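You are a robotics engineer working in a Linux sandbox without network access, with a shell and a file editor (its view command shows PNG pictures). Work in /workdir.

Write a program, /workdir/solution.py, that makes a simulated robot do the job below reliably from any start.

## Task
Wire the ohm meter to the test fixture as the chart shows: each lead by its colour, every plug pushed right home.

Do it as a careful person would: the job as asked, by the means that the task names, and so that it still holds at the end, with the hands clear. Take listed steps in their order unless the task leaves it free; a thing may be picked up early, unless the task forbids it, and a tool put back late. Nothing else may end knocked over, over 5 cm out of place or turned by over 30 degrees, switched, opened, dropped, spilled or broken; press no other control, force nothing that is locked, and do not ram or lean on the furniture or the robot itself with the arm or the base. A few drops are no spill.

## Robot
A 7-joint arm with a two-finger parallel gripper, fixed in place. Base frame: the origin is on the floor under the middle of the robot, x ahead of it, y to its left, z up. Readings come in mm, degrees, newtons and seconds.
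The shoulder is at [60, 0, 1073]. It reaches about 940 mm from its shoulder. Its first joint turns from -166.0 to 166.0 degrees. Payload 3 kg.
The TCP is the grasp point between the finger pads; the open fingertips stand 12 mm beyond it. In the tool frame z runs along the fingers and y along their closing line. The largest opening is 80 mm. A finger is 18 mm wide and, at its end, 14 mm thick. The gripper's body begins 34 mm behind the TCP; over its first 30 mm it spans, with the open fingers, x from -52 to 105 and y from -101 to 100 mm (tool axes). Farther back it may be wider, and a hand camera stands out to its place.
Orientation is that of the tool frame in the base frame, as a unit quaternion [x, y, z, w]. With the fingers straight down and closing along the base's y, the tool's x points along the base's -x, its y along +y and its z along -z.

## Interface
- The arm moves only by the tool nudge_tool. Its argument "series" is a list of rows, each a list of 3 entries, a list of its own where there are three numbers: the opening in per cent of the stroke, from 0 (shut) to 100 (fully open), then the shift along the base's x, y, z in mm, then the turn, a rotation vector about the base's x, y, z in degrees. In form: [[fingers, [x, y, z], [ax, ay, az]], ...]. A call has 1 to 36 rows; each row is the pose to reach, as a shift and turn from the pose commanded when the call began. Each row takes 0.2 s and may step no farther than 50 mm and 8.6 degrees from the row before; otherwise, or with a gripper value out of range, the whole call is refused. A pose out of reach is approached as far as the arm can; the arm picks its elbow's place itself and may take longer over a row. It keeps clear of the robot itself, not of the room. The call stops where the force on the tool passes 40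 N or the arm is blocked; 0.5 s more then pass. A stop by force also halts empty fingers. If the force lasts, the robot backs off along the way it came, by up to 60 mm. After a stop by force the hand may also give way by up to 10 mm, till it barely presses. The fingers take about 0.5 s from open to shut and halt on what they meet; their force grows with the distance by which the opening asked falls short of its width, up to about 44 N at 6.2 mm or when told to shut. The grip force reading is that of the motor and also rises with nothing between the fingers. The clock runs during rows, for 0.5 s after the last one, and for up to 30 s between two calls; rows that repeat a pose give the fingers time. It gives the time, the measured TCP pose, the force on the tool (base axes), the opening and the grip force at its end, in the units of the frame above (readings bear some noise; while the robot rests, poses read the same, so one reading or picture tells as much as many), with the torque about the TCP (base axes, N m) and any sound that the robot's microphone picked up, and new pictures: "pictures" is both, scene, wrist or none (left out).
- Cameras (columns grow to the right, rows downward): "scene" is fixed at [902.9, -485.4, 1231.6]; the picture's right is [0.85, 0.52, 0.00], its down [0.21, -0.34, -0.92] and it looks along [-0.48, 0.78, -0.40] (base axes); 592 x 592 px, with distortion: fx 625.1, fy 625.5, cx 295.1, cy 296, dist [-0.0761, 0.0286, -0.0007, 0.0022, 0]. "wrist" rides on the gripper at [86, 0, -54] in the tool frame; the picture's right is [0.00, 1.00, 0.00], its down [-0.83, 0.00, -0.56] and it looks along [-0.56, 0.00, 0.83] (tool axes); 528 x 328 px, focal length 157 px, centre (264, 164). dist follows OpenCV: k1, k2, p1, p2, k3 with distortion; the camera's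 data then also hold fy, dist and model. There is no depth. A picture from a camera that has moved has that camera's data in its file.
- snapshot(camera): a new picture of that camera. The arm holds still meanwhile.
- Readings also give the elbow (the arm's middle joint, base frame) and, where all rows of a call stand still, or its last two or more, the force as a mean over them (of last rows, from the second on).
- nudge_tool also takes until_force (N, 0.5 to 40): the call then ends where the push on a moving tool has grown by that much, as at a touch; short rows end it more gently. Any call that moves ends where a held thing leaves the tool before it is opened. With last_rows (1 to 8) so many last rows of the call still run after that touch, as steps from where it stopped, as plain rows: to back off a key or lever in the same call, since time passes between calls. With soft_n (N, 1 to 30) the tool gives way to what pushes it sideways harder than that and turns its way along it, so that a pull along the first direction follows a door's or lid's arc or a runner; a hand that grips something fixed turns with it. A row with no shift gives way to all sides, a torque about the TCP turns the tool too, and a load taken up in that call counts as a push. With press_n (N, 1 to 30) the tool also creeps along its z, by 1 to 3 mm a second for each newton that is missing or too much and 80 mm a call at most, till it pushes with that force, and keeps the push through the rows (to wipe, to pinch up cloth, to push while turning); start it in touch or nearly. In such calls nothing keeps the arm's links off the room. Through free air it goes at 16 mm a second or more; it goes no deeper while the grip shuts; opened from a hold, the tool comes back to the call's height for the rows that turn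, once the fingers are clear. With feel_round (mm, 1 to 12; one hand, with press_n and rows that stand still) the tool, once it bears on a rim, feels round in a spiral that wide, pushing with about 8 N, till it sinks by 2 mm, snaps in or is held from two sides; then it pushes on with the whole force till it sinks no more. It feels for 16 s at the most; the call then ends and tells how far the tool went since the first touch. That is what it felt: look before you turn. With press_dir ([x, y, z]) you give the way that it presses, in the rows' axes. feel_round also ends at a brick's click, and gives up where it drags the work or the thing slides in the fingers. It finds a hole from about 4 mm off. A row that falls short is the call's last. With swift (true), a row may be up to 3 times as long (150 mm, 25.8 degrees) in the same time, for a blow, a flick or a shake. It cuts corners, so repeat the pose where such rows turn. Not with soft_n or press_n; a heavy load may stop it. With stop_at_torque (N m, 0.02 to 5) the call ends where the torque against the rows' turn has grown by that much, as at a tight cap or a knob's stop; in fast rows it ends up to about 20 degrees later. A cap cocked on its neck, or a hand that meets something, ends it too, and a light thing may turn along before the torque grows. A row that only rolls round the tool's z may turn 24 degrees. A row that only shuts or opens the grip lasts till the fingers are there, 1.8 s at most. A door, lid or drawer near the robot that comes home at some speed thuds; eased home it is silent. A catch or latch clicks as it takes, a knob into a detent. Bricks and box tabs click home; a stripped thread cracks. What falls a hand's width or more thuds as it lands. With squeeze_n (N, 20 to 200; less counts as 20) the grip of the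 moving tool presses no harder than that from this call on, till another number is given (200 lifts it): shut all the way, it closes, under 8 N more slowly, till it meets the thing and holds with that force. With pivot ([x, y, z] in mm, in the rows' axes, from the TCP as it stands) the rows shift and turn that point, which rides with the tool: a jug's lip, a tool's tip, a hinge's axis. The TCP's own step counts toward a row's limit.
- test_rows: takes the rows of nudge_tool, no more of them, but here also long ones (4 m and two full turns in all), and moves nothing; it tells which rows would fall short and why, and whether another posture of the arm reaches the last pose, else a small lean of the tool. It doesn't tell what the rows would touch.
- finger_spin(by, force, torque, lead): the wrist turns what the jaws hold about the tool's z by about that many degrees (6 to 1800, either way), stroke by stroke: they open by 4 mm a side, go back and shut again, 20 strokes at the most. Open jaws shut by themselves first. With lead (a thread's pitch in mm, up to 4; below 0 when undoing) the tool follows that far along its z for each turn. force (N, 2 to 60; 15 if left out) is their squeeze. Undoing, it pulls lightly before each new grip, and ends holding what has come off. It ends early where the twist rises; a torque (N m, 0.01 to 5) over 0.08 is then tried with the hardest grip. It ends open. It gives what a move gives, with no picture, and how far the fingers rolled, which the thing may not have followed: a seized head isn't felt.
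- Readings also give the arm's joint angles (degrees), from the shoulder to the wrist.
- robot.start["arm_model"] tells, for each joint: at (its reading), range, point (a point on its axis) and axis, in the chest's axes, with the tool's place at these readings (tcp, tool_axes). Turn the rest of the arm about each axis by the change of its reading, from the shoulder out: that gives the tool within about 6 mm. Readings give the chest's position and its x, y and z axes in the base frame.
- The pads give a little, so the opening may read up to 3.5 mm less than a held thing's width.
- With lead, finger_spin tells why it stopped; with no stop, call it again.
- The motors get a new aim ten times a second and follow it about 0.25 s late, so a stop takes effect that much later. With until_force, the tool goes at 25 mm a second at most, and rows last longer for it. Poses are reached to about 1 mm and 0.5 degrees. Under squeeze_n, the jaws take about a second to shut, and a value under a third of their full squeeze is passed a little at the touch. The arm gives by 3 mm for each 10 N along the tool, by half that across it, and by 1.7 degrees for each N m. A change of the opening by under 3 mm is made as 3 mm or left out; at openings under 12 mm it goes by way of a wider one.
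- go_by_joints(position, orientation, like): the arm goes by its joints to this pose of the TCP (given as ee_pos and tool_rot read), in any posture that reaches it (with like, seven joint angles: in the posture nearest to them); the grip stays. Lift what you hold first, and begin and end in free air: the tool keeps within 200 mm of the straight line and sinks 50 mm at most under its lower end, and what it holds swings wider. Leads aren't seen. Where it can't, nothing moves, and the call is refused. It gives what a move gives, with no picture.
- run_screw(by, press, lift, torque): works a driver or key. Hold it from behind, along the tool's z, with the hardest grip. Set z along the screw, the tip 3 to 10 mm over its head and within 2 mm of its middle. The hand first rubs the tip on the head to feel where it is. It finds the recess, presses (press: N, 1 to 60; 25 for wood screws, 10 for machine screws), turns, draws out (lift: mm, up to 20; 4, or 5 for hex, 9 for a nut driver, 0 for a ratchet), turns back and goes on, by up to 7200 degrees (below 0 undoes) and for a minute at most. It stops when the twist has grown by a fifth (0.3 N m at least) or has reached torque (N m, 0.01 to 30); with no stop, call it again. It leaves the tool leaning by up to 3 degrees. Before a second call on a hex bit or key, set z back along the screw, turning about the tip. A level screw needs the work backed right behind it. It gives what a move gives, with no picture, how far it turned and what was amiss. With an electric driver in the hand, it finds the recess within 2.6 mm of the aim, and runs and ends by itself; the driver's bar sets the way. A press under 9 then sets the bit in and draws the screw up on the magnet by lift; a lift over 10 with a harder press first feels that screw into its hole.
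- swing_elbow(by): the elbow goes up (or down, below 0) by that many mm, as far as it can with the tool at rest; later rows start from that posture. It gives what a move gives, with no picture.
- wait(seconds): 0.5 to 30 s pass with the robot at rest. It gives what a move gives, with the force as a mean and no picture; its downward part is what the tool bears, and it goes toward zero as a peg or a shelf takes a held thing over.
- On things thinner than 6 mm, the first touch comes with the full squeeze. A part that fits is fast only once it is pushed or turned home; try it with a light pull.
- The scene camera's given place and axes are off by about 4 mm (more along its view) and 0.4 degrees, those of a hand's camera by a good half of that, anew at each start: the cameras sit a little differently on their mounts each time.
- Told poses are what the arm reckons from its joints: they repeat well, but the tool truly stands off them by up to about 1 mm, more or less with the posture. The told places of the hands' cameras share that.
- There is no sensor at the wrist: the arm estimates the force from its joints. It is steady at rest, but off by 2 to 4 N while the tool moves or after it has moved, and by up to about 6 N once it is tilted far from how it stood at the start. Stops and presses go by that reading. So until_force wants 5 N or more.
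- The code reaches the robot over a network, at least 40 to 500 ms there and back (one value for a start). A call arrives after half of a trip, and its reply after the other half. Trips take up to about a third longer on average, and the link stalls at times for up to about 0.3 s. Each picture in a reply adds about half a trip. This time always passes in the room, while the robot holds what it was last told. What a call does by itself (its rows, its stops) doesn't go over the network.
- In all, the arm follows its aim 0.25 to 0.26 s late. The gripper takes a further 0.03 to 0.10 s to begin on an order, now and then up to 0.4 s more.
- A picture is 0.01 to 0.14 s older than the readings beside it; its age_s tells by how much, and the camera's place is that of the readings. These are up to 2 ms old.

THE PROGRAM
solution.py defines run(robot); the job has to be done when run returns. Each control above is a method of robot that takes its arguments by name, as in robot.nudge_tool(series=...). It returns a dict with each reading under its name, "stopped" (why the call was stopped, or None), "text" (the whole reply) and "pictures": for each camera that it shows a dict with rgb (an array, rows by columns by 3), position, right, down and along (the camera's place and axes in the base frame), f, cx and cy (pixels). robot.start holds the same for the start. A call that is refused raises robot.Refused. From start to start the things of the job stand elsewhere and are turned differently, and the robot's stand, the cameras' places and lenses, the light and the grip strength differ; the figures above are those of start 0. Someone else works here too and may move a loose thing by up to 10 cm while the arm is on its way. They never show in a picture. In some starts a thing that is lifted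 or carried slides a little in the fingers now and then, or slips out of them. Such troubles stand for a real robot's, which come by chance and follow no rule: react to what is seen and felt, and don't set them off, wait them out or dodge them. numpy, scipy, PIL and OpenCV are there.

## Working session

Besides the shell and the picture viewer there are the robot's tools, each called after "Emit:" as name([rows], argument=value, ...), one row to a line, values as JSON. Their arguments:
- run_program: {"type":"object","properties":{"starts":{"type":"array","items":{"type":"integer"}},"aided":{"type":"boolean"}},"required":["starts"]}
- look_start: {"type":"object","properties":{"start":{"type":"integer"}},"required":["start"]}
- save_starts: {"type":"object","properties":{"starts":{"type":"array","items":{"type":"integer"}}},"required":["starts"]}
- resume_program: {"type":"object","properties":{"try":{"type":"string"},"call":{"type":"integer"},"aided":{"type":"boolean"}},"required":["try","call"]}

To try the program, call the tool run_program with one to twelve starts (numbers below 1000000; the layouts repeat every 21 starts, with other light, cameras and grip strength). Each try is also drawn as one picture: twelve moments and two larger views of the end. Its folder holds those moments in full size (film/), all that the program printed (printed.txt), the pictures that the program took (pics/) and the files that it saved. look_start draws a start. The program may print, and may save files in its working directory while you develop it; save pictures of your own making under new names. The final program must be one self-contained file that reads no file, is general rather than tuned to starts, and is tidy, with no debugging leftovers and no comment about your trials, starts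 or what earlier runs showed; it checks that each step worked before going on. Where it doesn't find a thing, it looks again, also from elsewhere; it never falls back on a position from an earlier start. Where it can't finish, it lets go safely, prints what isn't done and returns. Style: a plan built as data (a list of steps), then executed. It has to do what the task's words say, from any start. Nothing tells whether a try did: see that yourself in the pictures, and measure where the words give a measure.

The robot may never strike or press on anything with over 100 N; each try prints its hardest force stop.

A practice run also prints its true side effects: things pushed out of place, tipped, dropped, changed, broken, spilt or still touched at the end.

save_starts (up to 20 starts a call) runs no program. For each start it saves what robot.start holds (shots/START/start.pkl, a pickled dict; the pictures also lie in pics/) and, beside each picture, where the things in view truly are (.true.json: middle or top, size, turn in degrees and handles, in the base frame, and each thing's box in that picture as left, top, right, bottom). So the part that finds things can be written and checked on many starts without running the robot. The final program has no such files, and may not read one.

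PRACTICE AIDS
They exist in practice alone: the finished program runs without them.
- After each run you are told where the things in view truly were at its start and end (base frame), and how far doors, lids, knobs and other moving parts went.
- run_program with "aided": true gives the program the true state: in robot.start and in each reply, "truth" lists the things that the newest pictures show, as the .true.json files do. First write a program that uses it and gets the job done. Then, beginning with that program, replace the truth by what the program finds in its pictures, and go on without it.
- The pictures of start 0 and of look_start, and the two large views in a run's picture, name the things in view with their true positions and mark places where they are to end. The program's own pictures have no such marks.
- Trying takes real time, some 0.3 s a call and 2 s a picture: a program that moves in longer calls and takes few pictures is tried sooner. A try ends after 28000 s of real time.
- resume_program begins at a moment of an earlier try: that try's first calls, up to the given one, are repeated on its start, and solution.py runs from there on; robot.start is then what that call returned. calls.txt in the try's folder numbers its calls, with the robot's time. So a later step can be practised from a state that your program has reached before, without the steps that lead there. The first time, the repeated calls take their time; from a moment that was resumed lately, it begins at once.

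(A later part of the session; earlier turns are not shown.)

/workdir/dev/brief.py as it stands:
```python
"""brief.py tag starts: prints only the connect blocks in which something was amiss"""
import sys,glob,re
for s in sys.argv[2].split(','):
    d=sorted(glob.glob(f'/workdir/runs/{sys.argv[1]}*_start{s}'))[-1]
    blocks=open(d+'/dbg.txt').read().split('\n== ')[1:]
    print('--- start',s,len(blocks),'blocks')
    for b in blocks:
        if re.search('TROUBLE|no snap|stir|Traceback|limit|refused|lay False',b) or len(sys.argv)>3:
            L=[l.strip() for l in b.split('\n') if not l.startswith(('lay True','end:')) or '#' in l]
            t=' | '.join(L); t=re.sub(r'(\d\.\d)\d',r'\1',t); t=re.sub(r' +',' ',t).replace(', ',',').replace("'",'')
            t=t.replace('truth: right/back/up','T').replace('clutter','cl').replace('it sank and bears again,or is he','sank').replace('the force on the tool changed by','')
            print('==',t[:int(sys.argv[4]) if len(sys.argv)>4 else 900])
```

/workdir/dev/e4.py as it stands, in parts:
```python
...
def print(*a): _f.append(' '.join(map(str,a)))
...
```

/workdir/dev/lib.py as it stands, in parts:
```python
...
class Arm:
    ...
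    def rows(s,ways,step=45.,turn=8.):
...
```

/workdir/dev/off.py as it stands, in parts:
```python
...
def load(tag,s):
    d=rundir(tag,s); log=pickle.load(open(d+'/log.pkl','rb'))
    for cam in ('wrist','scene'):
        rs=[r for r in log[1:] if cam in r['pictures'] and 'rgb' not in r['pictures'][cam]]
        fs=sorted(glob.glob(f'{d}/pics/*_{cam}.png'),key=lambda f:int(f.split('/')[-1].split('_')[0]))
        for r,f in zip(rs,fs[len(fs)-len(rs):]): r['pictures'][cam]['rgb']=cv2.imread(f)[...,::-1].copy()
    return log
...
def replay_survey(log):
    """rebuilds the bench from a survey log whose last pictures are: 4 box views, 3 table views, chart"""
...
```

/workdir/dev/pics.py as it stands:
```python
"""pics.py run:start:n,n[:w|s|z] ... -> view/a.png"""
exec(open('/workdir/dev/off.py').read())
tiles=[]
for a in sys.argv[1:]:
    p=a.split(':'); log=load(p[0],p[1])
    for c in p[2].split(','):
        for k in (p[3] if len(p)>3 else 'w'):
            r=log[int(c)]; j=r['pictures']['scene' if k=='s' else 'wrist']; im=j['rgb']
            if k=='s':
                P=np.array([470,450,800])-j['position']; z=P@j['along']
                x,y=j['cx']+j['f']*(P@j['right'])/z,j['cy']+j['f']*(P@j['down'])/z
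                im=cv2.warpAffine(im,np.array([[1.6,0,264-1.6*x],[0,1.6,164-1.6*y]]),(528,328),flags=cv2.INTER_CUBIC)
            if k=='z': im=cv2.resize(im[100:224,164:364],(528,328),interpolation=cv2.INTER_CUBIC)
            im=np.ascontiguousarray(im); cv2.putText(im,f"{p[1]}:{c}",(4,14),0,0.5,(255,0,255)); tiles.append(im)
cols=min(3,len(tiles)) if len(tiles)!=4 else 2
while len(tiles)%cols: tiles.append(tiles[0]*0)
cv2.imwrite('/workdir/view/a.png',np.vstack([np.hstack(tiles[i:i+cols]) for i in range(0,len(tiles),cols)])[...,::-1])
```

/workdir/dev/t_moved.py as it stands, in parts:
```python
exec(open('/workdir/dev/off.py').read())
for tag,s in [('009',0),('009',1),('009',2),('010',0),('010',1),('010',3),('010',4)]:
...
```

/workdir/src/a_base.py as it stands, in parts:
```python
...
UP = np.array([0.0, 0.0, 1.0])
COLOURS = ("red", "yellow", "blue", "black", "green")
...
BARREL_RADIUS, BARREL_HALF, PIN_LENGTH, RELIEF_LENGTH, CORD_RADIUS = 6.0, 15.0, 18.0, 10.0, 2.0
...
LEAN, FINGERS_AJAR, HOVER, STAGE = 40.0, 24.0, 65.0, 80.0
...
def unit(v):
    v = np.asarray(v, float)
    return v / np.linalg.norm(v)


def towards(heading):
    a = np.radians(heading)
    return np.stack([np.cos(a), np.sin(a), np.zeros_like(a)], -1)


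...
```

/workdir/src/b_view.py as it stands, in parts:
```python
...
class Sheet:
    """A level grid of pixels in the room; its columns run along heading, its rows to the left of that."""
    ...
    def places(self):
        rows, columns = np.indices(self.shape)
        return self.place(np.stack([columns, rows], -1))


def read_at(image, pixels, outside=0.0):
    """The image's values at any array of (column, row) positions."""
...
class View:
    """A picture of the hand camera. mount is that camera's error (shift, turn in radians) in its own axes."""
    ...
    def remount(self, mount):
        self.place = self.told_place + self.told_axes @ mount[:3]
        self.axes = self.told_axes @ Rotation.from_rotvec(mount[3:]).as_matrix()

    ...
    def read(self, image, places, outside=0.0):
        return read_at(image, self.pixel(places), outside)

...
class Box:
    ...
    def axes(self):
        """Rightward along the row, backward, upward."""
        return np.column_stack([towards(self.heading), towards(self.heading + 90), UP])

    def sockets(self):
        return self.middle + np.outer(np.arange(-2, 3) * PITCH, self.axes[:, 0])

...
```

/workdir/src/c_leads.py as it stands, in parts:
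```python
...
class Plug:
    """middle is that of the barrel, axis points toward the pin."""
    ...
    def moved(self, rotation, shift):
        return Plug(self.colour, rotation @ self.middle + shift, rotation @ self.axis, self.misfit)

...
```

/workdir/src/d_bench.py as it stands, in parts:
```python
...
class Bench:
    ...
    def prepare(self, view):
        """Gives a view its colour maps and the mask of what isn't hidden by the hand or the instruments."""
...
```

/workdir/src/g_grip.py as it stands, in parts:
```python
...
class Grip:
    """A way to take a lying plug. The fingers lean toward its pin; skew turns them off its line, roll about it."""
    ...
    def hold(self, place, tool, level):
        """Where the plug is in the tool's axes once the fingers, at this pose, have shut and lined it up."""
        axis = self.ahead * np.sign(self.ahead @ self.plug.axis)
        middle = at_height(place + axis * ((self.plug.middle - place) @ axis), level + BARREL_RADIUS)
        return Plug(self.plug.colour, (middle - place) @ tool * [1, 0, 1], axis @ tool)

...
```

View /workdir/view/a.png

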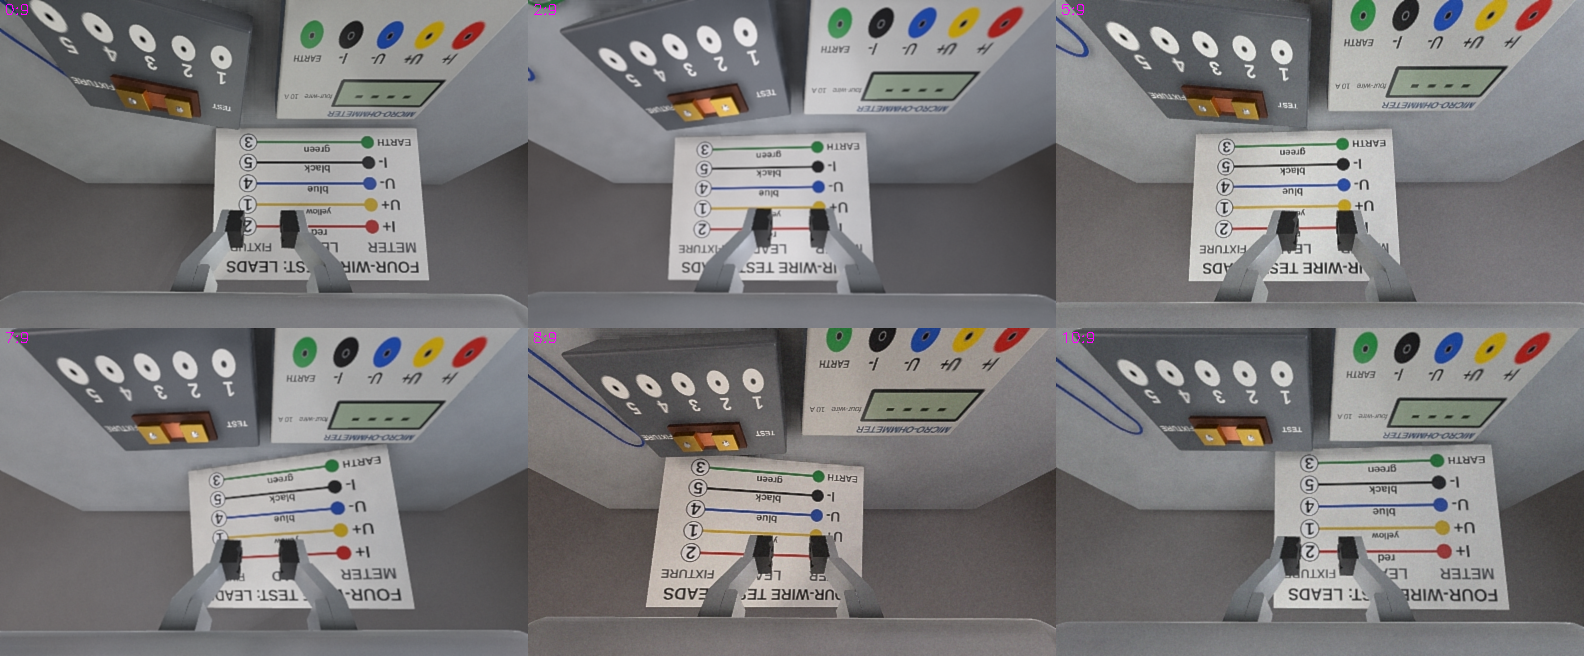

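```bash
cd /workdir; cat > dev/t_chart0.py <<'EOF'
exec(open('/workdir/dev/off.py').read())
tiles=[];lab=[]
for tag,s in [('009',1),('010',0),('010',3),('010',4)]:
    log=load(tag,s); sc,views,L=replay_survey(log); b=sc.bench
    ch=[t for r in log for t in r.get('truth',[]) if t['name']=='wiring chart']
    A=np.column_stack([towards(b.heading-90),towards(b.heading),UP])
    print(s,ch and ((np.array(ch[0]['centre'])-b.middle)@A,ch[0]))
for s in (0,2,5,7,8,10):
    log=load('008',s); sc,views,L=replay_survey(log); b=sc.bench
    v=View(L[-1],sc.arm.mount)
    right,back=towards(b.heading-90),towards(b.heading)
    t=np.radians(25); up=UP*np.cos(t)+back*np.sin(t)
    r,c=np.indices((260,500))
    P=b.middle+back*190+UP*70+(c[...,None]-250)*right-(r[...,None]-130)*up
    tiles.append(v.read(v.rgb,P))
    tv=[x[0] for x in sc.sightings if x[1]=='fixture'][0]
    box=b.boxes['fixture']; sh=Sheet(box.middle+20*box.axes[:,1],box.heading,125,20,2)
    lab.append(tv.read(tv.rgb,sh.places())[::-1,:500])
im=np.vstack([np.hstack(tiles[:3]),np.hstack(lab[:3]),np.hstack(tiles[3:]),np.hstack(lab[3:])])
cv2.imwrite('/workdir/view/a.png',(im[...,::-1]*255).astype(np.uint8))
EOF
python3 dev/t_chart0.py
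```

```text
1 (array([ 70.8, 291.3,  77. ]), {'name': 'wiring chart', 'centre': [709.0, 618.0, 873.0], 'size': [420.0, 193.0, 265.0], 'yaw': -54.0, 'tilt': 0, 'foot_top_z': [740.0, 1005.0]})
0 (array([-111.1,  264.3,   76.7]), {'name': 'wiring chart', 'centre': [613.0, 693.0, 873.0], 'size': [420.0, 193.0, 265.0], 'yaw': -45.0, 'tilt': 0, 'foot_top_z': [740.0, 1005.0]})
3 (array([-18.4, 297.7,  76.8]), {'name': 'wiring chart', 'centre': [664.0, 762.0, 873.0], 'size': [420.0, 193.0, 265.0], 'yaw': -42.0, 'tilt': 0, 'foot_top_z': [740.0, 1005.0]})
4 (array([ 51.3, 272.8,  76.9]), {'name': 'wiring chart', 'centre': [701.0, 629.0, 873.0], 'size': [420.0, 193.0, 265.0], 'yaw': -35.0, 'tilt': 0, 'foot_top_z': [740.0, 1005.0]})
```

View /workdir/view/a.png

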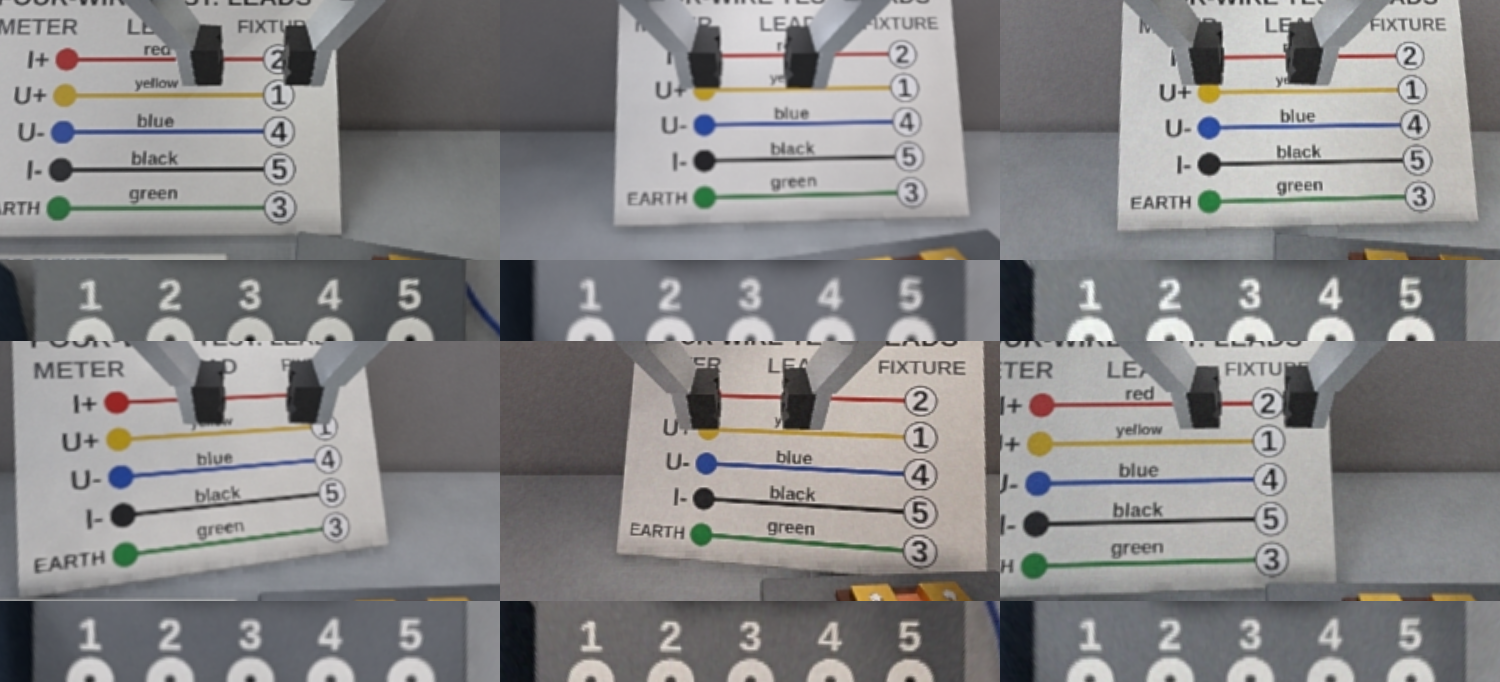

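```bash
cd /workdir; cat > src/d_chart.py <<'EOF'
# ---------------------------------------------------------------- the chart

def socket_colours(view, meter):
    """For each lead's colour, the meter's socket that is ringed with it."""
    rings = meter.sockets()[:, None] + 8 * towards(np.arange(0, 360, 30.0))
    cover = [np.median(view.read(view.tints[colour], rings), 1) for colour in COLOURS]
    return dict(zip(COLOURS, optimize.linear_sum_assignment(cover, maximize=True)[1]))


def socket_labels(view, fixture):
    """Upright pictures of the figures behind the fixture's sockets, 3 pixels to the mm."""
    sheets = [Sheet(socket + 23 * fixture.axes[:, 1], fixture.heading, 7.5, 10, 3) for socket in fixture.sockets()]
    return [view.read(view.rgb.mean(-1), sheet.places())[::-1].copy() for sheet in sheets]


def read_chart(view, bench, labels):
    """For each lead's colour, which of the labels stands at the end of its line on the chart. None if in doubt."""
    back, (rows, columns) = towards(bench.heading), np.indices((300, 700))
    places = (bench.middle + 190 * back + 70 * UP + (columns[..., None] - 350) * towards(bench.heading - 90)
              - (rows[..., None] - 150) * unit(UP + 0.5 * back))
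    shown = view.read(view.table, places) > 0.99
    light = view.read(view.rgb.min(-1), places)
    paper = np.percentile(light[shown], 90)
    ink = np.clip(1 - light / paper, 0, 1).astype(np.float32)
    disc = cv2.getStructuringElement(cv2.MORPH_ELLIPSE, (13, 13))
    apart = np.clip(ink - cv2.morphologyEx(np.maximum(ink, ~shown), cv2.MORPH_OPEN, np.ones((9, 41))), 0, 1) * shown
    scores = []
    for colour in COLOURS:
        dots = cv2.GaussianBlur(cv2.erode(view.read(view.tints[colour], places) * apart, disc), (0, 0), 3)
        row, column = np.unravel_index(dots.argmax(), dots.shape)
        along, slants = np.arange(20, 170), np.arange(-0.25, 0.25, 0.003)
        lines = np.stack(np.broadcast_arrays(column + along, row + np.outer(slants, along)), -1)
        slant = slants[read_at(ink, lines).mean(1).argmax()]
        across, along = np.mgrid[-20:21, 150:280]
        strip = read_at(ink, np.stack([column + along, row + across + slant * along], -1))
        scores.append([max(cv2.matchTemplate(strip, cv2.resize(label, None, fx=size, fy=size, interpolation=cv2.INTER_AREA),
                                             cv2.TM_CCOEFF_NORMED).max() for size in np.arange(0.3, 0.55, 0.03))
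                       for label in labels])
    scores = np.array(scores)
    note("chart", (scores * 100).round())  # dbg
    best = scores.argmax(1)
    return dict(zip(COLOURS, best)) if len(set(best)) == len(labels) and scores.max(1).min() > 0.65 else None


EOF
cat > dev/t_chart.py <<'EOF'
exec(open('/workdir/dev/off.py').read())
def note(*a): print(*[str(x).replace('\n','') for x in a])
for s in range(11):
    log=load('008',s); sc,views,L=replay_survey(log); b=sc.bench
    v=b.prepare(View(L[-1],sc.arm.mount))
    top={n:b.prepare([x[0] for x in sc.sightings if x[1]==n][0]) for n in b.boxes}
    for t in top.values(): t.remount(sc.arm.mount)
    t0=time.time()
    print(s,list(socket_colours(top['meter'],b.boxes['meter']).values()),(lambda r:r and list(r.values()))(read_chart(v,b,socket_labels(top['fixture'],b.boxes['fixture']))),round(time.time()-t0,2))
EOF
python3 dev/t_chart.py | sed 's/np.int64//g'
```

```text
chart [[46. 45. 43. 55. 44.] [84. 56. 80. 63. 75.] [80. 60. 64. 94. 55.] [70. 55. 66. 55. 89.] [66. 71. 86. 60. 66.]]
0 [(0), (1), (2), (3), (4)] None 0.13
chart [[52. 44. 43. 43. 51.] [52. 44. 43. 43. 51.] [82. 63. 70. 90. 58.] [72. 53. 63. 61. 87.] [70. 68. 88. 59. 66.]]
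1 [(0), (1), (2), (3), (4)] None 0.12
chart [[56. 46. 48. 61. 52.] [56. 46. 48. 61. 52.] [80. 57. 71. 89. 59.] [66. 57. 56. 62. 86.] [71. 67. 82. 63. 61.]]
2 [(0), (1), (2), (3), (4)] None 0.11
chart [[62. 51. 55. 58. 49.] [87. 58. 66. 61. 52.] [78. 59. 66. 91. 55.] [65. 54. 60. 58. 85.] [71. 69. 84. 67. 66.]]
3 [(0), (1), (2), (3), (4)] None 0.11
chart [[54. 48. 53. 66. 63.] [61. 77. 59. 66. 61.] [75. 52. 66. 86. 61.] [58. 57. 60. 59. 80.] [67. 62. 76. 67. 63.]]
4 [(0), (1), (2), (3), (4)] None 0.11
chart [[49. 51. 54. 55. 60.] [49. 51. 54. 55. 60.] [81. 59. 66. 88. 57.] [67. 58. 60. 58. 83.] [65. 68. 84. 61. 66.]]
5 [(0), (1), (2), (3), (4)] None 0.11
chart [[45. 39. 42. 46. 40.] [45. 39. 42. 46. 40.] [78. 56. 63. 92. 55.] [66. 57. 67. 55. 89.] [63. 69. 86. 54. 65.]]
6 [(0), (1), (2), (3), (4)] None 0.11
chart [[44. 46. 48. 49. 46.] [69. 47. 47. 51. 58.] [76. 56. 68. 88. 63.] [66. 65. 66. 62. 85.] [69. 66. 80. 68. 63.]]
7 [(0), (1), (2), (3), (4)] None 0.12
chart [[49. 52. 47. 50. 49.] [49. 52. 47. 50. 49.] [80. 57. 62. 89. 54.] [66. 54. 61. 58. 85.] [64. 66. 85. 52. 61.]]
8 [(0), (1), (2), (3), (4)] None 0.12
chart [[100.  94.  80. 100. 100.] [ 90.  57.  63.  64.  62.] [ 78.  59.  64.  91.  58.] [ 67.  60.  63.  59.  86.] [ 74.  70.  86.  69.  66.]]
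9 [(0), (1), (2), (3), (4)] None 0.11
chart [[58. 89. 71. 64. 55.] [91. 80. 70. 69. 88.] [80. 55. 67. 91. 57.] [71. 59. 66. 57. 86.] [68. 71. 81. 60. 65.]]
10 [(0), (1), (2), (3), (4)] [(1), (0), (3), (4), (2)] 0.12
```

```bash
cd /workdir; python3 - <<'EOF'
import re
p='src/d_chart.py'; s=open(p).read()
old=s[s.index('def socket_labels'):s.index('def read_chart')]
new='''def socket_labels(view, fixture):
    """Upright pictures of the figures behind the fixture's sockets, each ringed as on the chart."""
    labels = []
    for socket in fixture.sockets():
        sheet = Sheet(socket + 23 * fixture.axes[:, 1], fixture.heading, 13, 13, 3)
        light = view.read(view.rgb.mean(-1), sheet.places())[::-1]
        radius = np.linalg.norm(sheet.places() - sheet.centre, axis=-1)
        ground, figure = np.percentile(light[radius < 9.5], [30, 98])
        labels.append(((light - ground) / (figure - ground) * (radius < 9.5)
                       + 0.35 * np.exp(-(radius - 11.5) ** 2)).astype(np.float32))
    return labels


'''
s=s.replace(old,new).replace('np.mgrid[-20:21, 150:280]','np.mgrid[-25:26, 150:280]').replace('np.arange(0.3, 0.55, 0.03)','np.arange(0.32, 0.54, 0.02)')
open(p,'w').write(s)
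EOF
python3 dev/t_chart.py | sed 's/np.int64//g'
```

```text
chart [[ 32.  36.  35.  37.  39.] [ 82.  61.  54. 100. 100.] [ 69.  53.  62.  94.  55.] [ 52.  54.  71.  50.  89.] [ 63.  69.  82.  52.  64.]]
0 [(0), (1), (2), (3), (4)] None 0.15
chart [[28. 35. 35. 34. 38.] [28. 35. 35. 34. 38.] [67. 57. 64. 87. 57.] [51. 51. 69. 53. 84.] [65. 68. 83. 56. 67.]]
1 [(0), (1), (2), (3), (4)] None 0.14
chart [[30. 33. 32. 36. 35.] [30. 33. 32. 36. 35.] [67. 54. 69. 87. 58.] [51. 51. 65. 50. 86.] [66. 68. 81. 56. 63.]]
2 [(0), (1), (2), (3), (4)] None 0.14
chart [[61. 48. 56. 59. 54.] [86. 59. 60. 56. 47.] [67. 55. 66. 90. 55.] [50. 50. 66. 48. 84.] [69. 69. 83. 61. 68.]]
3 [(0), (1), (2), (3), (4)] None 0.14
chart [[41. 37. 42. 43. 50.] [58. 68. 56. 59. 54.] [67. 53. 63. 81. 58.] [50. 46. 61. 47. 77.] [63. 59. 69. 59. 60.]]
4 [(0), (1), (2), (3), (4)] None 0.15
chart [[33. 33. 40. 41. 47.] [33. 33. 40. 41. 47.] [67. 51. 66. 87. 58.] [46. 47. 62. 46. 81.] [60. 68. 84. 52. 66.]]
5 [(0), (1), (2), (3), (4)] None 0.15
chart [[32. 32. 37. 35. 38.] [32. 32. 37. 35. 38.] [64. 50. 59. 89. 53.] [51. 55. 74. 49. 90.] [62. 71. 85. 51. 68.]]
6 [(0), (1), (2), (3), (4)] None 0.15
chart [[31. 35. 35. 35. 36.] [36. 34. 35. 38. 49.] [65. 55. 66. 85. 60.] [51. 50. 64. 51. 81.] [68. 67. 77. 62. 65.]]
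7 [(0), (1), (2), (3), (4)] None 0.15
chart [[30. 35. 32. 34. 32.] [30. 35. 32. 34. 32.] [65. 48. 57. 90. 51.] [48. 51. 68. 48. 86.] [56. 64. 78. 47. 61.]]
8 [(0), (1), (2), (3), (4)] None 0.15
chart [[ 60.  81.  41.  79. 100.] [ 89.  63.  64.  58.  55.] [ 70.  57.  64.  89.  60.] [ 54.  51.  68.  52.  84.] [ 70.  71.  83.  62.  67.]]
9 [(0), (1), (2), (3), (4)] None 0.16
chart [[47. 73. 57. 60. 51.] [86. 61. 65. 64. 51.] [69. 51. 66. 91. 58.] [51. 53. 68. 50. 86.] [59. 67. 76. 52. 62.]]
10 [(0), (1), (2), (3), (4)] [(1), (0), (3), (4), (2)] 0.17
```

```bash
cd /workdir; python3 - <<'EOF'
p='src/d_chart.py'; s=open(p).read()
old=s[s.index('        strip = read_at'):]
new='''        strip = read_at(ink, np.stack([column + along, row + across + slant * along], -1)) + grain
        scores.append([max(cv2.matchTemplate(strip, cv2.resize(label, (size, size), interpolation=cv2.INTER_AREA),
                                             cv2.TM_CCOEFF_NORMED).max() for size in range(25, 43))
                       for label in labels])
    note("chart", (np.array(scores) * 100).round().astype(int).tolist())  # dbg
    readings = sorted(itertools.permutations(range(len(labels))), key=lambda order: -np.choose(order, np.transpose(scores)).sum())
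    best, second = (np.choose(order, np.transpose(scores)) for order in readings[:2])
    return dict(zip(COLOURS, readings[0])) if best.min() > 0.62 and best.sum() - second.sum() > 0.12 else None


'''
s=s.replace(old,new).replace("    scores = []\n","    scores, grain = [], 0.01 * (np.indices((51, 130), np.float32).sum(0) % 2)\n")
open(p,'w').write(s)
EOF
python3 dev/t_chart.py | sed 's/np.int64//g' | tail -4
cat > dev/t_hand.py <<'EOF'
exec(open('/workdir/dev/off.py').read())
import re
def barrel_end(view, plug):
    along = np.arange(-13, 17, 0.2)
    places = (plug.middle + (BARREL_HALF + along)[:, None, None] * plug.axis
              + np.array([-4.4, -3.6, 3.6, 4.4])[:, None] * np.cross(unit(plug.middle - view.place), plug.axis))
    profile = view.read(np.log(view.rgb + 0.1), places)
    slope = np.linalg.norm(ndimage.gaussian_filter1d(profile, 3.5, axis=0, order=1), axis=-1).mean(1) / 0.2
    peaks = np.nonzero((slope == ndimage.maximum_filter1d(slope, 15)) & (slope > max(0.1, 0.3 * slope.max())))[0]
    return (float(along[peaks[0]]),slope[peaks[0]],slope[:max(peaks[0]-12,1)].max()) if len(peaks) else None
g=Grip(Plug('red',BARREL_RADIUS*UP,towards(0.0)),0.0,LEAN); nominal=g.hold(g.place+0.7*UP,g.tool,0.0)
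E=[]
for tag,s in [('009',0),('009',1),('009',2),('010',0),('010',1),('010',3),('010',4)]:
    log=load(tag,s); sc,views,L=replay_survey(log); row=[]
    for i,r in enumerate(log):
        if 'wrist' in r['pictures'] and 8<r['width']<13:
            v=View(r,sc.arm.mount); p=nominal.moved(v.tool,v.tcp)
            T=[t for t in r['truth'] if 'plug' in t['name']]; t=min(T,key=lambda t:np.linalg.norm(np.array(t['centre'])-p.middle))
            true=(np.array(t['centre'])-p.middle)@p.axis-4
            e=barrel_end(v,p); up=abs(p.axis[2])>0.9
            row.append(e and e[0]-true); E.append((tag,s,i,t['name'],true,e,up))
    row=np.array(row,float); print(tag,s,len(row),'median',np.nanmedian(row).round(2),'mad',np.nanmedian(abs(row-np.nanmedian(row))).round(2))
for x in E:
    if x[5] is None or abs(x[5][0]-x[4])>2.0 or x[5][1]<0.2 or x[5][2]>0.1: print(x[:4],round(x[4],1),np.array(x[5])*[1,10,10] if x[5] else None)
EOF
python3 dev/t_hand.py
```

```text
chart [[39, 56, 42, 53, 55], [88, 62, 64, 58, 55], [70, 58, 64, 88, 59], [54, 51, 68, 53, 83], [71, 71, 83, 62, 68]]
9 [(0), (1), (2), (3), (4)] None 0.17
chart [[47, 71, 56, 61, 51], [86, 62, 65, 64, 51], [69, 52, 67, 90, 58], [52, 53, 68, 50, 85], [59, 68, 76, 52, 61]]
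10 [(0), (1), (2), (3), (4)] [1, 0, 3, 4, 2] 0.17
009 0 10 median -11.73 mad 1.5
009 1 9 median -12.5 mad 0.5
009 2 10 median -1.06 mad 0.36
010 0 30 median -10.8 mad 2.07
010 1 30 median -1.54 mad 1.29
010 3 27 median -11.6 mad 0.56
010 4 31 median -0.84 mad 0.53
('009', 0, 11, 'red plug') 0.5 [0.4 6.4 1.5]
('009', 0, 21, 'red plug') 3.8 [-11.2   1.8   0.1]
('009', 0, 24, 'green plug') 3.5 [-11.4   2.6   0.2]
('009', 0, 29, 'green plug') 0.5 [-11.2   3.9   0.2]
('009', 0, 32, 'black plug') 0.6 [-8.4  2.8  1.7]
('009', 0, 35, 'black plug') -0.8 [-10.8   1.4   0. ]
('009', 0, 38, 'yellow plug') 1.8 [-11.2   3.    0.2]
('009', 0, 41, 'yellow plug') 1.7 [-11.2   2.4   0.2]
('009', 0, 44, 'blue plug') 0.8 [-11.    2.6   0.2]
('009', 0, 47, 'blue plug') 0.3 [-11.2   1.7   0.1]
('009', 1, 12, 'red plug') 0.6 [-1.   7.7  2. ]
('009', 1, 19, 'green plug') 2.2 [-10.8   3.1   0.2]
('009', 1, 23, 'green plug') 2.0 [-10.6   2.5   0.1]
('009', 1, 26, 'yellow plug') 1.5 [-11.    2.4   0.2]
('009', 1, 29, 'yellow plug') 1.9 [-10.6   1.9   0.1]
('009', 1, 32, 'black plug') 0.6 [-10.8   2.9   0.2]
('009', 1, 35, 'black plug') 1.2 [-10.8   3.    0.1]
('009', 1, 38, 'blue plug') 1.7 [-11.    2.7   0.2]
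('009', 1, 41, 'blue plug') 1.2 [-10.8   2.7   0.1]
('009', 2, 12, 'green plug') 0.4 [-1.   9.7  1.5]
('009', 2, 16, 'green plug') 1.6 [1.2 9.4 1.5]
('009', 2, 19, 'red plug') -0.2 [-10.2   1.7   0.4]
('009', 2, 33, 'red plug') 0.9 [-0.4  9.   2.4]
('009', 2, 36, 'black plug') -0.2 [-1.   8.7  1.6]
('009', 2, 39, 'black plug') 0.1 [-0.6 10.2  2.2]
('009', 2, 42, 'yellow plug') 0.8 [-0.   6.3  1.8]
('009', 2, 45, 'yellow plug') -0.6 [-10.6   1.8   0.2]
('009', 2, 48, 'blue plug') 0.4 [-0.4  9.   1.7]
('009', 2, 51, 'blue plug') -0.8 [-10.2   1.7   0.4]
('010', 0, 12, 'red plug') -1.4 [-11.2   2.8   0.2]
('010', 0, 13, 'red plug') -1.1 [-11.2   4.1   0.2]
('010', 0, 17, 'red plug') 1.4 [-10.8   2.1   0.1]
('010', 0, 18, 'red plug') 1.5 [-11.    3.    0.1]
('010', 0, 38, 'green plug') 1.5 [-11.4   2.1   0.2]
('010', 0, 39, 'green plug') 1.5 [-11.    2.    0.2]
('010', 0, 43, 'green plug') 0.1 [-10.8   1.8   0. ]
('010', 0, 44, 'green plug') -0.2 [-11.4   2.2   0.2]
('010', 0, 45, 'green plug') -0.4 [-1.4  7.8  2.2]
('010', 0, 64, 'black plug') 0.0 [-2.2  5.5  1.5]
('010', 0, 65, 'black plug') 0.3 [-1.6 10.   2.1]
('010', 0, 70, 'black plug') -2.9 [-11.2   2.4   0.1]
('010', 0, 71, 'black plug') -3.5 [-11.4   1.3   0.1]
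('010', 0, 75, 'yellow plug') 2.3 [-10.8   1.9   0.1]
('010', 0, 76, 'yellow plug') 2.1 [-11.    2.9   0.1]
('010', 0, 77, 'yellow plug') 1.8 [-11.    3.    0.1]
('010', 0, 81, 'yellow plug') 1.8 [-10.6   1.9   0.1]
('010', 0, 82, 'yellow plug') 2.4 [-11.4   2.4   0.2]
('010', 0, 83, 'yellow plug') 1.8 [-11.4   3.2   0.2]
('010', 0, 87, 'blue plug') 0.5 [-10.2   2.6   0.2]
('010', 0, 88, 'blue plug') 0.2 [-11.2   2.3   0.2]
('010', 0, 89, 'blue plug') 0.3 [-9.2  1.5  1.1]
('010', 0, 93, 'blue plug') 0.1 [-10.    2.2   0.5]
('010', 0, 94, 'blue plug') 1.3 [-11.    2.6   0.1]
('010', 0, 95, 'blue plug') 0.3 [-11.2   3.6   0.1]
('010', 1, 13, 'red plug') 1.0 [0.8 5.7 1.5]
('010', 1, 14, 'red plug') 0.9 [-0.2  8.2  1.6]
('010', 1, 15, 'red plug') 1.2 [-0.6  8.9  1.7]
('010', 1, 19, 'red plug') 1.1 [-9.6  2.5  1.3]
('010', 1, 20, 'red plug') 1.6 [-10.4   1.6   0.1]
('010', 1, 21, 'red plug') 0.5 [-10.6   1.8   0.1]
('010', 1, 25, 'green plug') 1.1 [1.2 5.4 1.3]
('010', 1, 26, 'green plug') 1.6 [0.8 7.7 1.7]
('010', 1, 27, 'green plug') 2.5 [1.  8.7 1.6]
('010', 1, 31, 'green plug') 1.0 [1.2 4.8 1.4]
('010', 1, 32, 'green plug') 1.9 [-10.6   2.8   0.2]
('010', 1, 33, 'green plug') 1.6 [-10.6   3.    0.1]
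('010', 1, 37, 'yellow plug') 0.5 [-0.2  4.4  1.1]
('010', 1, 38, 'yellow plug') 0.8 [-11.4   1.8   0.2]
('010', 1, 39, 'yellow plug') 1.4 [0.4 6.2 1.4]
('010', 1, 43, 'yellow plug') 1.4 [-11.2   1.8   0.2]
('010', 1, 44, 'yellow plug') 2.0 [-10.2   2.    0.6]
('010', 1, 45, 'yellow plug') 2.3 [0.6 4.8 1.3]
('010', 1, 49, 'black plug') -0.2 [-0.2  8.1  1.1]
('010', 1, 50, 'black plug') 0.1 [-1.6  8.2  2.3]
('010', 1, 51, 'black plug') 0.4 [-1.2  6.   1.9]
('010', 1, 55, 'black plug') 1.2 [0.8 7.1 2.1]
('010', 1, 56, 'black plug') 1.1 [ 3. 10.  5.]
('010', 1, 57, 'black plug') 1.2 [ 0.2 12.   3.3]
('010', 1, 61, 'blue plug') 2.1 [-11.8   1.4   0.2]
('010', 1, 62, 'blue plug') 1.8 [-10.8   2.4   0.2]
('010', 1, 63, 'blue plug') 1.7 [1.  5.1 2.1]
('010', 1, 67, 'blue plug') 0.5 [0.2 5.3 1.6]
('010', 1, 68, 'blue plug') 1.0 [-0.8  5.7  1.4]
('010', 1, 69, 'blue plug') 1.3 [-0.2  9.   2.2]
('010', 3, 11, 'red plug') 1.3 [1.2 5.7 1.1]
('010', 3, 12, 'red plug') 1.1 [-11.6   4.9   0.5]
('010', 3, 13, 'red plug') 2.0 [-11.4   4.9   0.3]
('010', 3, 18, 'red plug') 1.5 [-11.4   2.    0.2]
('010', 3, 19, 'red plug') 0.9 [-11.6   1.8   0.2]
('010', 3, 49, 'black plug') 0.8 [-10.8   3.2   0.1]
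('010', 3, 50, 'black plug') 0.6 [-11.    2.5   0.1]
('010', 3, 54, 'black plug') 0.4 [0.6 7.3 1. ]
('010', 3, 55, 'black plug') 0.1 [-11.2   2.7   0.2]
('010', 3, 56, 'black plug') 0.1 [-11.4   2.4   0.2]
('010', 3, 60, 'yellow plug') 1.0 [-10.6   2.4   0.1]
('010', 3, 61, 'yellow plug') 1.0 [-11.2   2.5   0.2]
('010', 3, 62, 'yellow plug') 0.4 [-11.4   2.8   0.2]
('010', 3, 66, 'yellow plug') -1.3 [-10.4   3.3   0.2]
('010', 3, 67, 'yellow plug') -0.6 [-11.6   2.1   0.2]
('010', 3, 68, 'yellow plug') -0.3 [-2.4  4.7  1.4]
('010', 3, 71, 'yellow plug') 0.0 [-11.    2.4   0.2]
('010', 3, 72, 'yellow plug') 0.2 [-11.2   2.5   0.2]
('010', 3, 73, 'yellow plug') 0.5 [-11.4   2.5   0.2]
('010', 3, 78, 'blue plug') 0.4 [-11.4   3.7   0.3]
('010', 3, 79, 'blue plug') 0.3 [-11.4   3.1   0.2]
('010', 3, 84, 'blue plug') 1.0 [-10.8   1.9   0.1]
('010', 3, 85, 'blue plug') 0.6 [-11.4   4.8   0.4]
('010', 4, 11, 'green plug') 11.8 [11.6  5.2  1.2]
('010', 4, 12, 'green plug') 10.8 [10.4  8.7  1.3]
('010', 4, 13, 'green plug') 11.2 [10.8  9.8  1.1]
('010', 4, 14, 'green plug') 9.2 [8.6 9.6 1.2]
('010', 4, 17, 'green plug') 0.8 [-11.2   2.3   0.2]
('010', 4, 19, 'green plug') 1.0 [-0.8  6.   1. ]
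('010', 4, 38, 'red plug') 0.1 [-0.4  6.4  1.2]
('010', 4, 39, 'red plug') 0.5 [-1.4  6.   1.1]
('010', 4, 44, 'red plug') -1.8 [-1.2  5.8  1.2]
('010', 4, 45, 'red plug') -0.9 [-2.4  5.9  1.6]
('010', 4, 46, 'red plug') -1.1 [-2.  10.1  1.5]
('010', 4, 50, 'black plug') 1.2 [0.4 8.3 1.1]
('010', 4, 51, 'black plug') 0.9 [-0.2 10.3  1.5]
('010', 4, 52, 'black plug') 1.5 [-0.   9.9  1.4]
('010', 4, 56, 'black plug') 0.7 [1.  8.2 1.4]
('010', 4, 57, 'black plug') 1.0 [-0.  11.9  1.2]
('010', 4, 58, 'black plug') 1.3 [-0.2 11.8  1. ]
('010', 4, 62, 'yellow plug') -0.1 [0.4 4.4 1.3]
('010', 4, 63, 'yellow plug') -0.0 [-11.4   1.9   0.2]
('010', 4, 64, 'yellow plug') 0.0 [-1.   8.   1.2]
('010', 4, 68, 'yellow plug') -0.1 [-11.8   2.5   0.3]
('010', 4, 69, 'yellow plug') 1.0 [-0.4  4.8  1.4]
('010', 4, 70, 'yellow plug') 0.4 [-11.8   1.1   0.1]
('010', 4, 89, 'blue plug') 0.6 [-0.  10.6  1.2]
('010', 4, 90, 'blue plug') 0.4 [-0.4 11.7  1.5]
('010', 4, 95, 'blue plug') 0.1 [-0.2  5.5  1.6]
('010', 4, 96, 'blue plug') 0.4 [-0.   7.8  1.3]
```

```bash
cd /workdir; sed -i 's/np.arange(-13, 17, 0.2)/np.arange(-7.5, 17, 0.2)/; s/\[-4.4, -3.6, 3.6, 4.4\]/[-4.0, -3.2, 3.2, 4.0]/; s/max(0.1, 0.3 \* slope.max())/max(0.15, 0.45 * slope.max())/; s/abs(x\[5\]\[0\]-x\[4\])>2.0 or x\[5\]\[1\]<0.2 or x\[5\]\[2\]>0.1/abs(x[5][0]-x[4]+0.8)>1.6 or x[5][1]<0.25/' dev/t_hand.py; cat >> dev/t_hand.py <<'EOF'
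for up in (0,1):
    d=np.array([x[5][0]-x[4] for x in E if x[5] and x[6]==up]); print(up,np.median(d).round(2),np.median(abs(d-np.median(d))).round(2))
EOF
python3 dev/t_hand.py | head -30
```

```text
009 0 10 median -1.64 mad 0.84
009 1 9 median -1.91 mad 0.31
009 2 10 median -0.83 mad 0.24
010 0 30 median -1.35 mad 0.46
010 1 30 median -1.06 mad 0.48
010 3 27 median -1.46 mad 0.61
010 4 31 median -0.65 mad 0.44
('009', 0, 21, 'red plug') 3.8 [1.3 3.4 0.4]
('009', 0, 24, 'green plug') 3.5 [0.9 2.6 0.4]
('009', 0, 32, 'black plug') 0.6 [-2.3  5.9  0.6]
('010', 0, 70, 'black plug') -2.9 [-5.7  4.3  0.2]
('010', 0, 89, 'blue plug') 0.3 [-1.7  2.3  0.3]
('010', 1, 63, 'blue plug') 1.7 [3.5 9.5 4.1]
('010', 3, 84, 'blue plug') 1.0 [-3.9  2.8  0.4]
('010', 4, 68, 'yellow plug') -0.1 [0.9 3.5 0.7]
0 -0.21 0.42
1 -1.37 0.44
```

```bash
cd /workdir; python3 dev/brief.py 009 0,1,2 | grep -v 'no free' | sed 's/.*carry/carry/' | cut -c1-520; python3 dev/brief.py 010 3 all 2500 | grep '== yellow 331' | sed 's/.*carry/carry/' | cut -c1-1300; python3 dev/brief.py 010 4 all 2500 | grep '== green [29]8' | sed 's/.*carry/carry/' | cut -c1-900
```

```text
--- start 0 11 blocks
== red 59 | found [([400.0,446.0,746.0],-13,0.0)] [((0,216,-12),83)] | close look [400. ,446. ,746.5] -13.3 0.0 moved [-0. ,-0.5,0.2] | [73 t=104] nudge_tool stopped in row 9:  as much as was asked; the commanded pose now lies on the ro [ 0.6,-0.7,1.2] | take (0,216,-12) cl 3.6 high 0.1 off [-0.5,-0.1,0.1] | width 10.0 | spot [ 0.,-48.,0.] 30 25.1 | close look [398.9,398.9,746.3] -34.3 0.0 moved [-0.9,0.9,-0. ] | close look [399.9,397.7,746.4] -35.2 0.0 moved [ 1. ,-1.2,0.2] | [92 t=130] nudge_tool stopped in row 9
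carry (meter,4) 0 cost 34.2 wound 0.0 [-18.5,42. ,48.5,118.8,-8.2,65.9,42.4] [ -24.7,71.5,66.2,126.2,-149.8,43.3,93.1] | stage [[-0.1,0.6],[0.2,0.3],[0.2,0.2],[0.3,0.2]] | T [-0.2,-0.5,-0.8] tilt 1 call 240 | [241 t=358] nudge_tool sto
carry (meter,1) 0 cost 24.5 wound 0.0 [-36.9,47. ,60.8,125.5,-29. ,75.7,37.2] [ -9. ,71.2,67.1,124.6,-145.9,54.2,100.2] | stage [[-0.2,0.3],[0.2,0.1]] | T [ 0.1,-0.9,-1.4] tilt 4 call 360 | [361 t=536] nudge_tool stopped in row 8:  as much as was asked; the commanded pose now lies on the ro [-1.7,-0.2,1.3] | first touch -0.0 [-1.7,-0.2,1.3] | [362 t=542] nudge_tool stopped in row 3: sankld from two sides; the commanded pose is now the measured o [-0.7,0.7,1. ] | felt [ -0.6,2. ,-11.4] [-0.7,0.7,1. ] | [363 t=545] n
carry (meter,2) 0 cost 30.4 wound 0.0 [-19.2,50.8,45.4,98.5,-66.3,86. ,-25.6] [ -14.7,71.4,66.9,126. ,-147.8,51. ,98.1] | stage [[0.0,0.2]] | T [-0.5,-1.3,-0.8] tilt 6 call 421 | [422 t=628] nudge_tool stopped in row 8:  as much as was asked; the commanded pose now lies on the ro [-2.7,-0.5,-0.3] | first touch 1.1 [-2.7,-0.5,-0.3] | felt [ 0.8,-7.8,-2.7] [5.1,0.4,8.3] | TROUBLE the pin did not find its socket | Traceback (most recent call last): | File "solution.py",line 1151,in wire | self.connect(colour) | ~~~~~~
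--- start 1 13 blocks
carry (fixture,1) 12 cost 40.3 wound 0.0 [ 47.5,25.4,21. ,127.5,-49.5,63.4,-23.9] [ 89. ,38.4,-45.1,127.8,144.3,37.2,-132.9] | stage [[-0.2,1.6],[-0.1,1.4],[-0.0,1.2],[0.0,1.1],[-0.0,1.0]] | T [ 0.4,-1.3,-0.7] tilt 2 call 66 | [67 t=89] nudge_tool stopped in row 8:  a
== red 75 | found [([398.0,467.0,746.0],-61,0.0)] [] | TROUBLE there is no room to take a red plug
== red 83 | found [([403.0,459.0,746.0],-58,0.0)] [] | TROUBLE there is no room to take a red plug
== red 87 | found [([403.0,458.0,746.0],-58,0.0)] [] | TROUBLE there is no room to take a red plug
== red 91 | found [([403.0,458.0,746.0],-58,0.0)] [] | TROUBLE there is no room to take a red plug
carry (fixture,0) 12 cost 38.2 wound 0.0 [ 81.2,39.7,-59.6,130.8,73. ,78.8,18.5] [ 109.6,52.6,-59.2,129.7,147.8,43. ,-116.4] | stage [[0.2,1.3],[0.3,0.9]] | T [ 1.2,-0.7,-2. ] tilt 0 call 190 | [191 t=267] nudge_tool stopped in row 7:  as much as was asked; the commanded pose now lies on the ro [1.6,0.7,0.6] | first touch 0.1 [1.6,0.7,0.6] | [192 t=271] nudge_tool stopped in row 3: sankld from two sides; the commanded pose is now the measured o [0.7,1.8,4.1] | felt [ -1.3,0.6,-12.1] [0.7,1.8,4.1] | [193 t=274] nudg
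carry (fixture,4) 0 cost 23.1 wound 0.0 [117.7,42.3,-48.7,115.1,34.5,82.9,-13. ] [ 88.8,50. ,-55.9,126.3,143.9,42.9,-119.3] | stage [[0.1,1.0],[0.2,0.9]] | T [ 0.3,-0.6,-1.3] tilt 0 call 282 | [283 t=403] nudge_tool stopped in row 7:  as much as was asked; the commanded pose now lies on the ro [1.4,1.2,0.5] | first touch 1.0 [1.4,1.2,0.5] | [284 t=407] nudge_tool stopped in row 3: sankld from two sides; the commanded pose is now the measured o [1.8,0.9,1.6] | felt [ -0.6,1. ,-13.1] [1.8,0.9,1.6] | [285 t=410] nudge
carry (fixture,3) 12 cost 27.9 wound 0.0 [ 44.8,57.2,-36.6,80.2,6.2,82.9,-41.8] [ 87.6,45.6,-53.7,127.9,136.9,48. ,-125.8] | stage [[0.1,1.0]] | T [ 1. ,-1.2,-1.6] tilt 1 call 311 | [312 t=447] nudge_tool stopped in row 6:  as much as was asked; the commanded pose now lies on the ro [-0.2,1.3,-0.9] | first touch 0.4 [-0.2,1.3,-0.9] | [313 t=451] nudge_tool stopped in row 3: sankld from two sides; the commanded pose is now the measured o [0.6,1.7,1.9] | felt [ -0.8,0.4,-12.5] [0.6,1.7,1.9] | [314 t=454] nudge_tool s
--- start 2 12 blocks
== red 148 | found [([315.0,552.0,746.0],-66,0.0)] [((0,0,16),60)] | close look [314.7,553.5,745.6] -65.9 0.0 moved [-0.6,1.8,-0. ] | [159 t=240] nudge_tool stopped in row 9:  as much as was asked; the commanded pose now lies on the ro [0.6,0.1,1.3] | take (0,0,16) cl 0.0 high 0.6 off [-0.1,0. ,0.6] | width 0.0 | TROUBLE the fingers did not get the red plug squarely
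== red 165 | found [([318.0,556.0,746.0],-64,0.0)] [((0,-24,12),61)] | close look [317.9,557.7,745.7] -63.3 0.0 moved [-0.4,1.3,0. ] | [175 t=261] nudge_tool stopped in row 9:  as much as was asked; the commanded pose now lies on the ro [-0.9,-1.1,1.7] | take (0,-24,12) cl 0.9 high 0.7 off [-0.5,-0.1,0.7] | width 10.5 | spot [-36.,-36.,0.] 45 31.0 | close look [282.2,523.7,745.6] -72.2 0.0 moved [-0.3,1.7,0. ] | close look [281.5,524.7,745.6] -71.8 0.0 moved [-0.6,1. ,-0. ] | [191 t=283] nudge_tool stopped in row 8
carry (fixture,0) 0 cost 26.6 wound 3.3 [-22.2,44.9,62.3,142.7,1.4,20.4,79.5] [ -10.8,70.8,62.2,112. ,-145.6,33. ,89.3] | stage [[0.0,1.0]] | T [ 0.1,-0.6,0.1] tilt 1 call 358 | [359 t=536] nudge_tool stopped in row 11:  as much as was asked; the commanded pose now lies on the r [ 1.2,1.9,-1.3] | first touch 8.1 [ 1.2,1.9,-1.3] | pushed [ 0. ,0.7,-16.7] [ 0.2,1.2,20.9] False | pushed [ 0.1,1.2,-20.8] [ 1.2,1. ,35.3] False | [362 t=544] nudge_tool stopped in row 5: the force on the tool passed its limit at 42 N (the
carry (meter,1) 12 cost 23.8 wound 0.0 | lay True [ 1.5,2.6,-2.1] #67 #68 | T [ 0.2,-2.2,0.5] tilt 6 call 359 | enter 7.1 [-0.9,-0.4,-7.2] : the force on the tool changed b | push 8.8 -0.6 True no snap | regrip 11.5 | push 1.1 3.6 True no snap | regrip 11.2 | stir (0,-5) touch -5.0 False | enter 9.8 [ 0. ,-0.2,-9.8] | push 4.7 2.5 True no snap | regrip 11.5 | push 1.2 4.8 True no snap | regrip 11.2 | stir (0,-18) touch -5.0 False | enter 10.2 [ -0.1,0.3,-10.2] | push 4.1 -0.4 True no snap | regrip 11.2 | push 4.7 2.2 True no snap | regrip 10.8 | stir (0,18) touch -5.0 False | enter 10.1 [ 0.1,0.4,-10.1] | push 3.3 4.7 True no snap | regrip 11.2 | push 3.5 0.3 True no snap | regrip 11.5 | stir (7,-8) touch -5.0 False | enter 10.2 [ 0.1,-0.4,-10.2] |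 push 0.2 1.9 True no snap | regrip 10.8 | push 0.8 0.1 True no snap | regrip 11.5 | stir (-7,8) touch -5.0 False | enter 9.5 [ 0.1,-0.1,-9.5] | push 3.9 -0.6 True no snap | regrip 11.2 | push 4.2 5.7 True no snap | regrip 10.8 | TROUBLE the yellow plug did not go home in the meter
carry (fixture,2) 0 cost 29.4 wound 0.0 #12 #13 | T [ 0.5,0.5,-10.8] tilt 1 call 60 | enter 2.5 [ 0.7,0.1,-4.9] | stir (0,-5) touch 3.0 True #14 | T [-0.1,-1.5,-8.9] tilt 9 call 73 | enter -7.6 [-4.4,-3.4,5.7] | stir (0,-18) touch 3.0 False | enter -2.7 [ 2.1,-7.1,-12.8] it sank and bears again,or is h | push -3.5 19.6 False no snap | regrip 10.1 | push -3.0 20.6 False no snap | [95 t=181] nudge_tool stopped in row 1: the force on the tool passed its limit at 40 N (the readings are from after the stop); the c [0.6,0. ,1.4] | regrip 0.0 | TROUBLE the green plug slipped out of the fingers
carry (fixture,2) 0 cost 22.8 wound 0.0 #18 #19 | T [-0.6,-0.6,-1. ] tilt 1 call 128 | enter -9.7 [-5.2,2. ,-2.5] it sank and bears again,or is h | stir (0,-5) touch 3.0 False | enter 8.2 [ 0.8,-0.7,-8.3] : the force on the tool changed b | push -0.7 -0.1 True SNAP #20
```

```bash
cd /workdir; python3 dev/pics.py 010:3:65,66,67,68,72,73
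```

```text
(no output)
```

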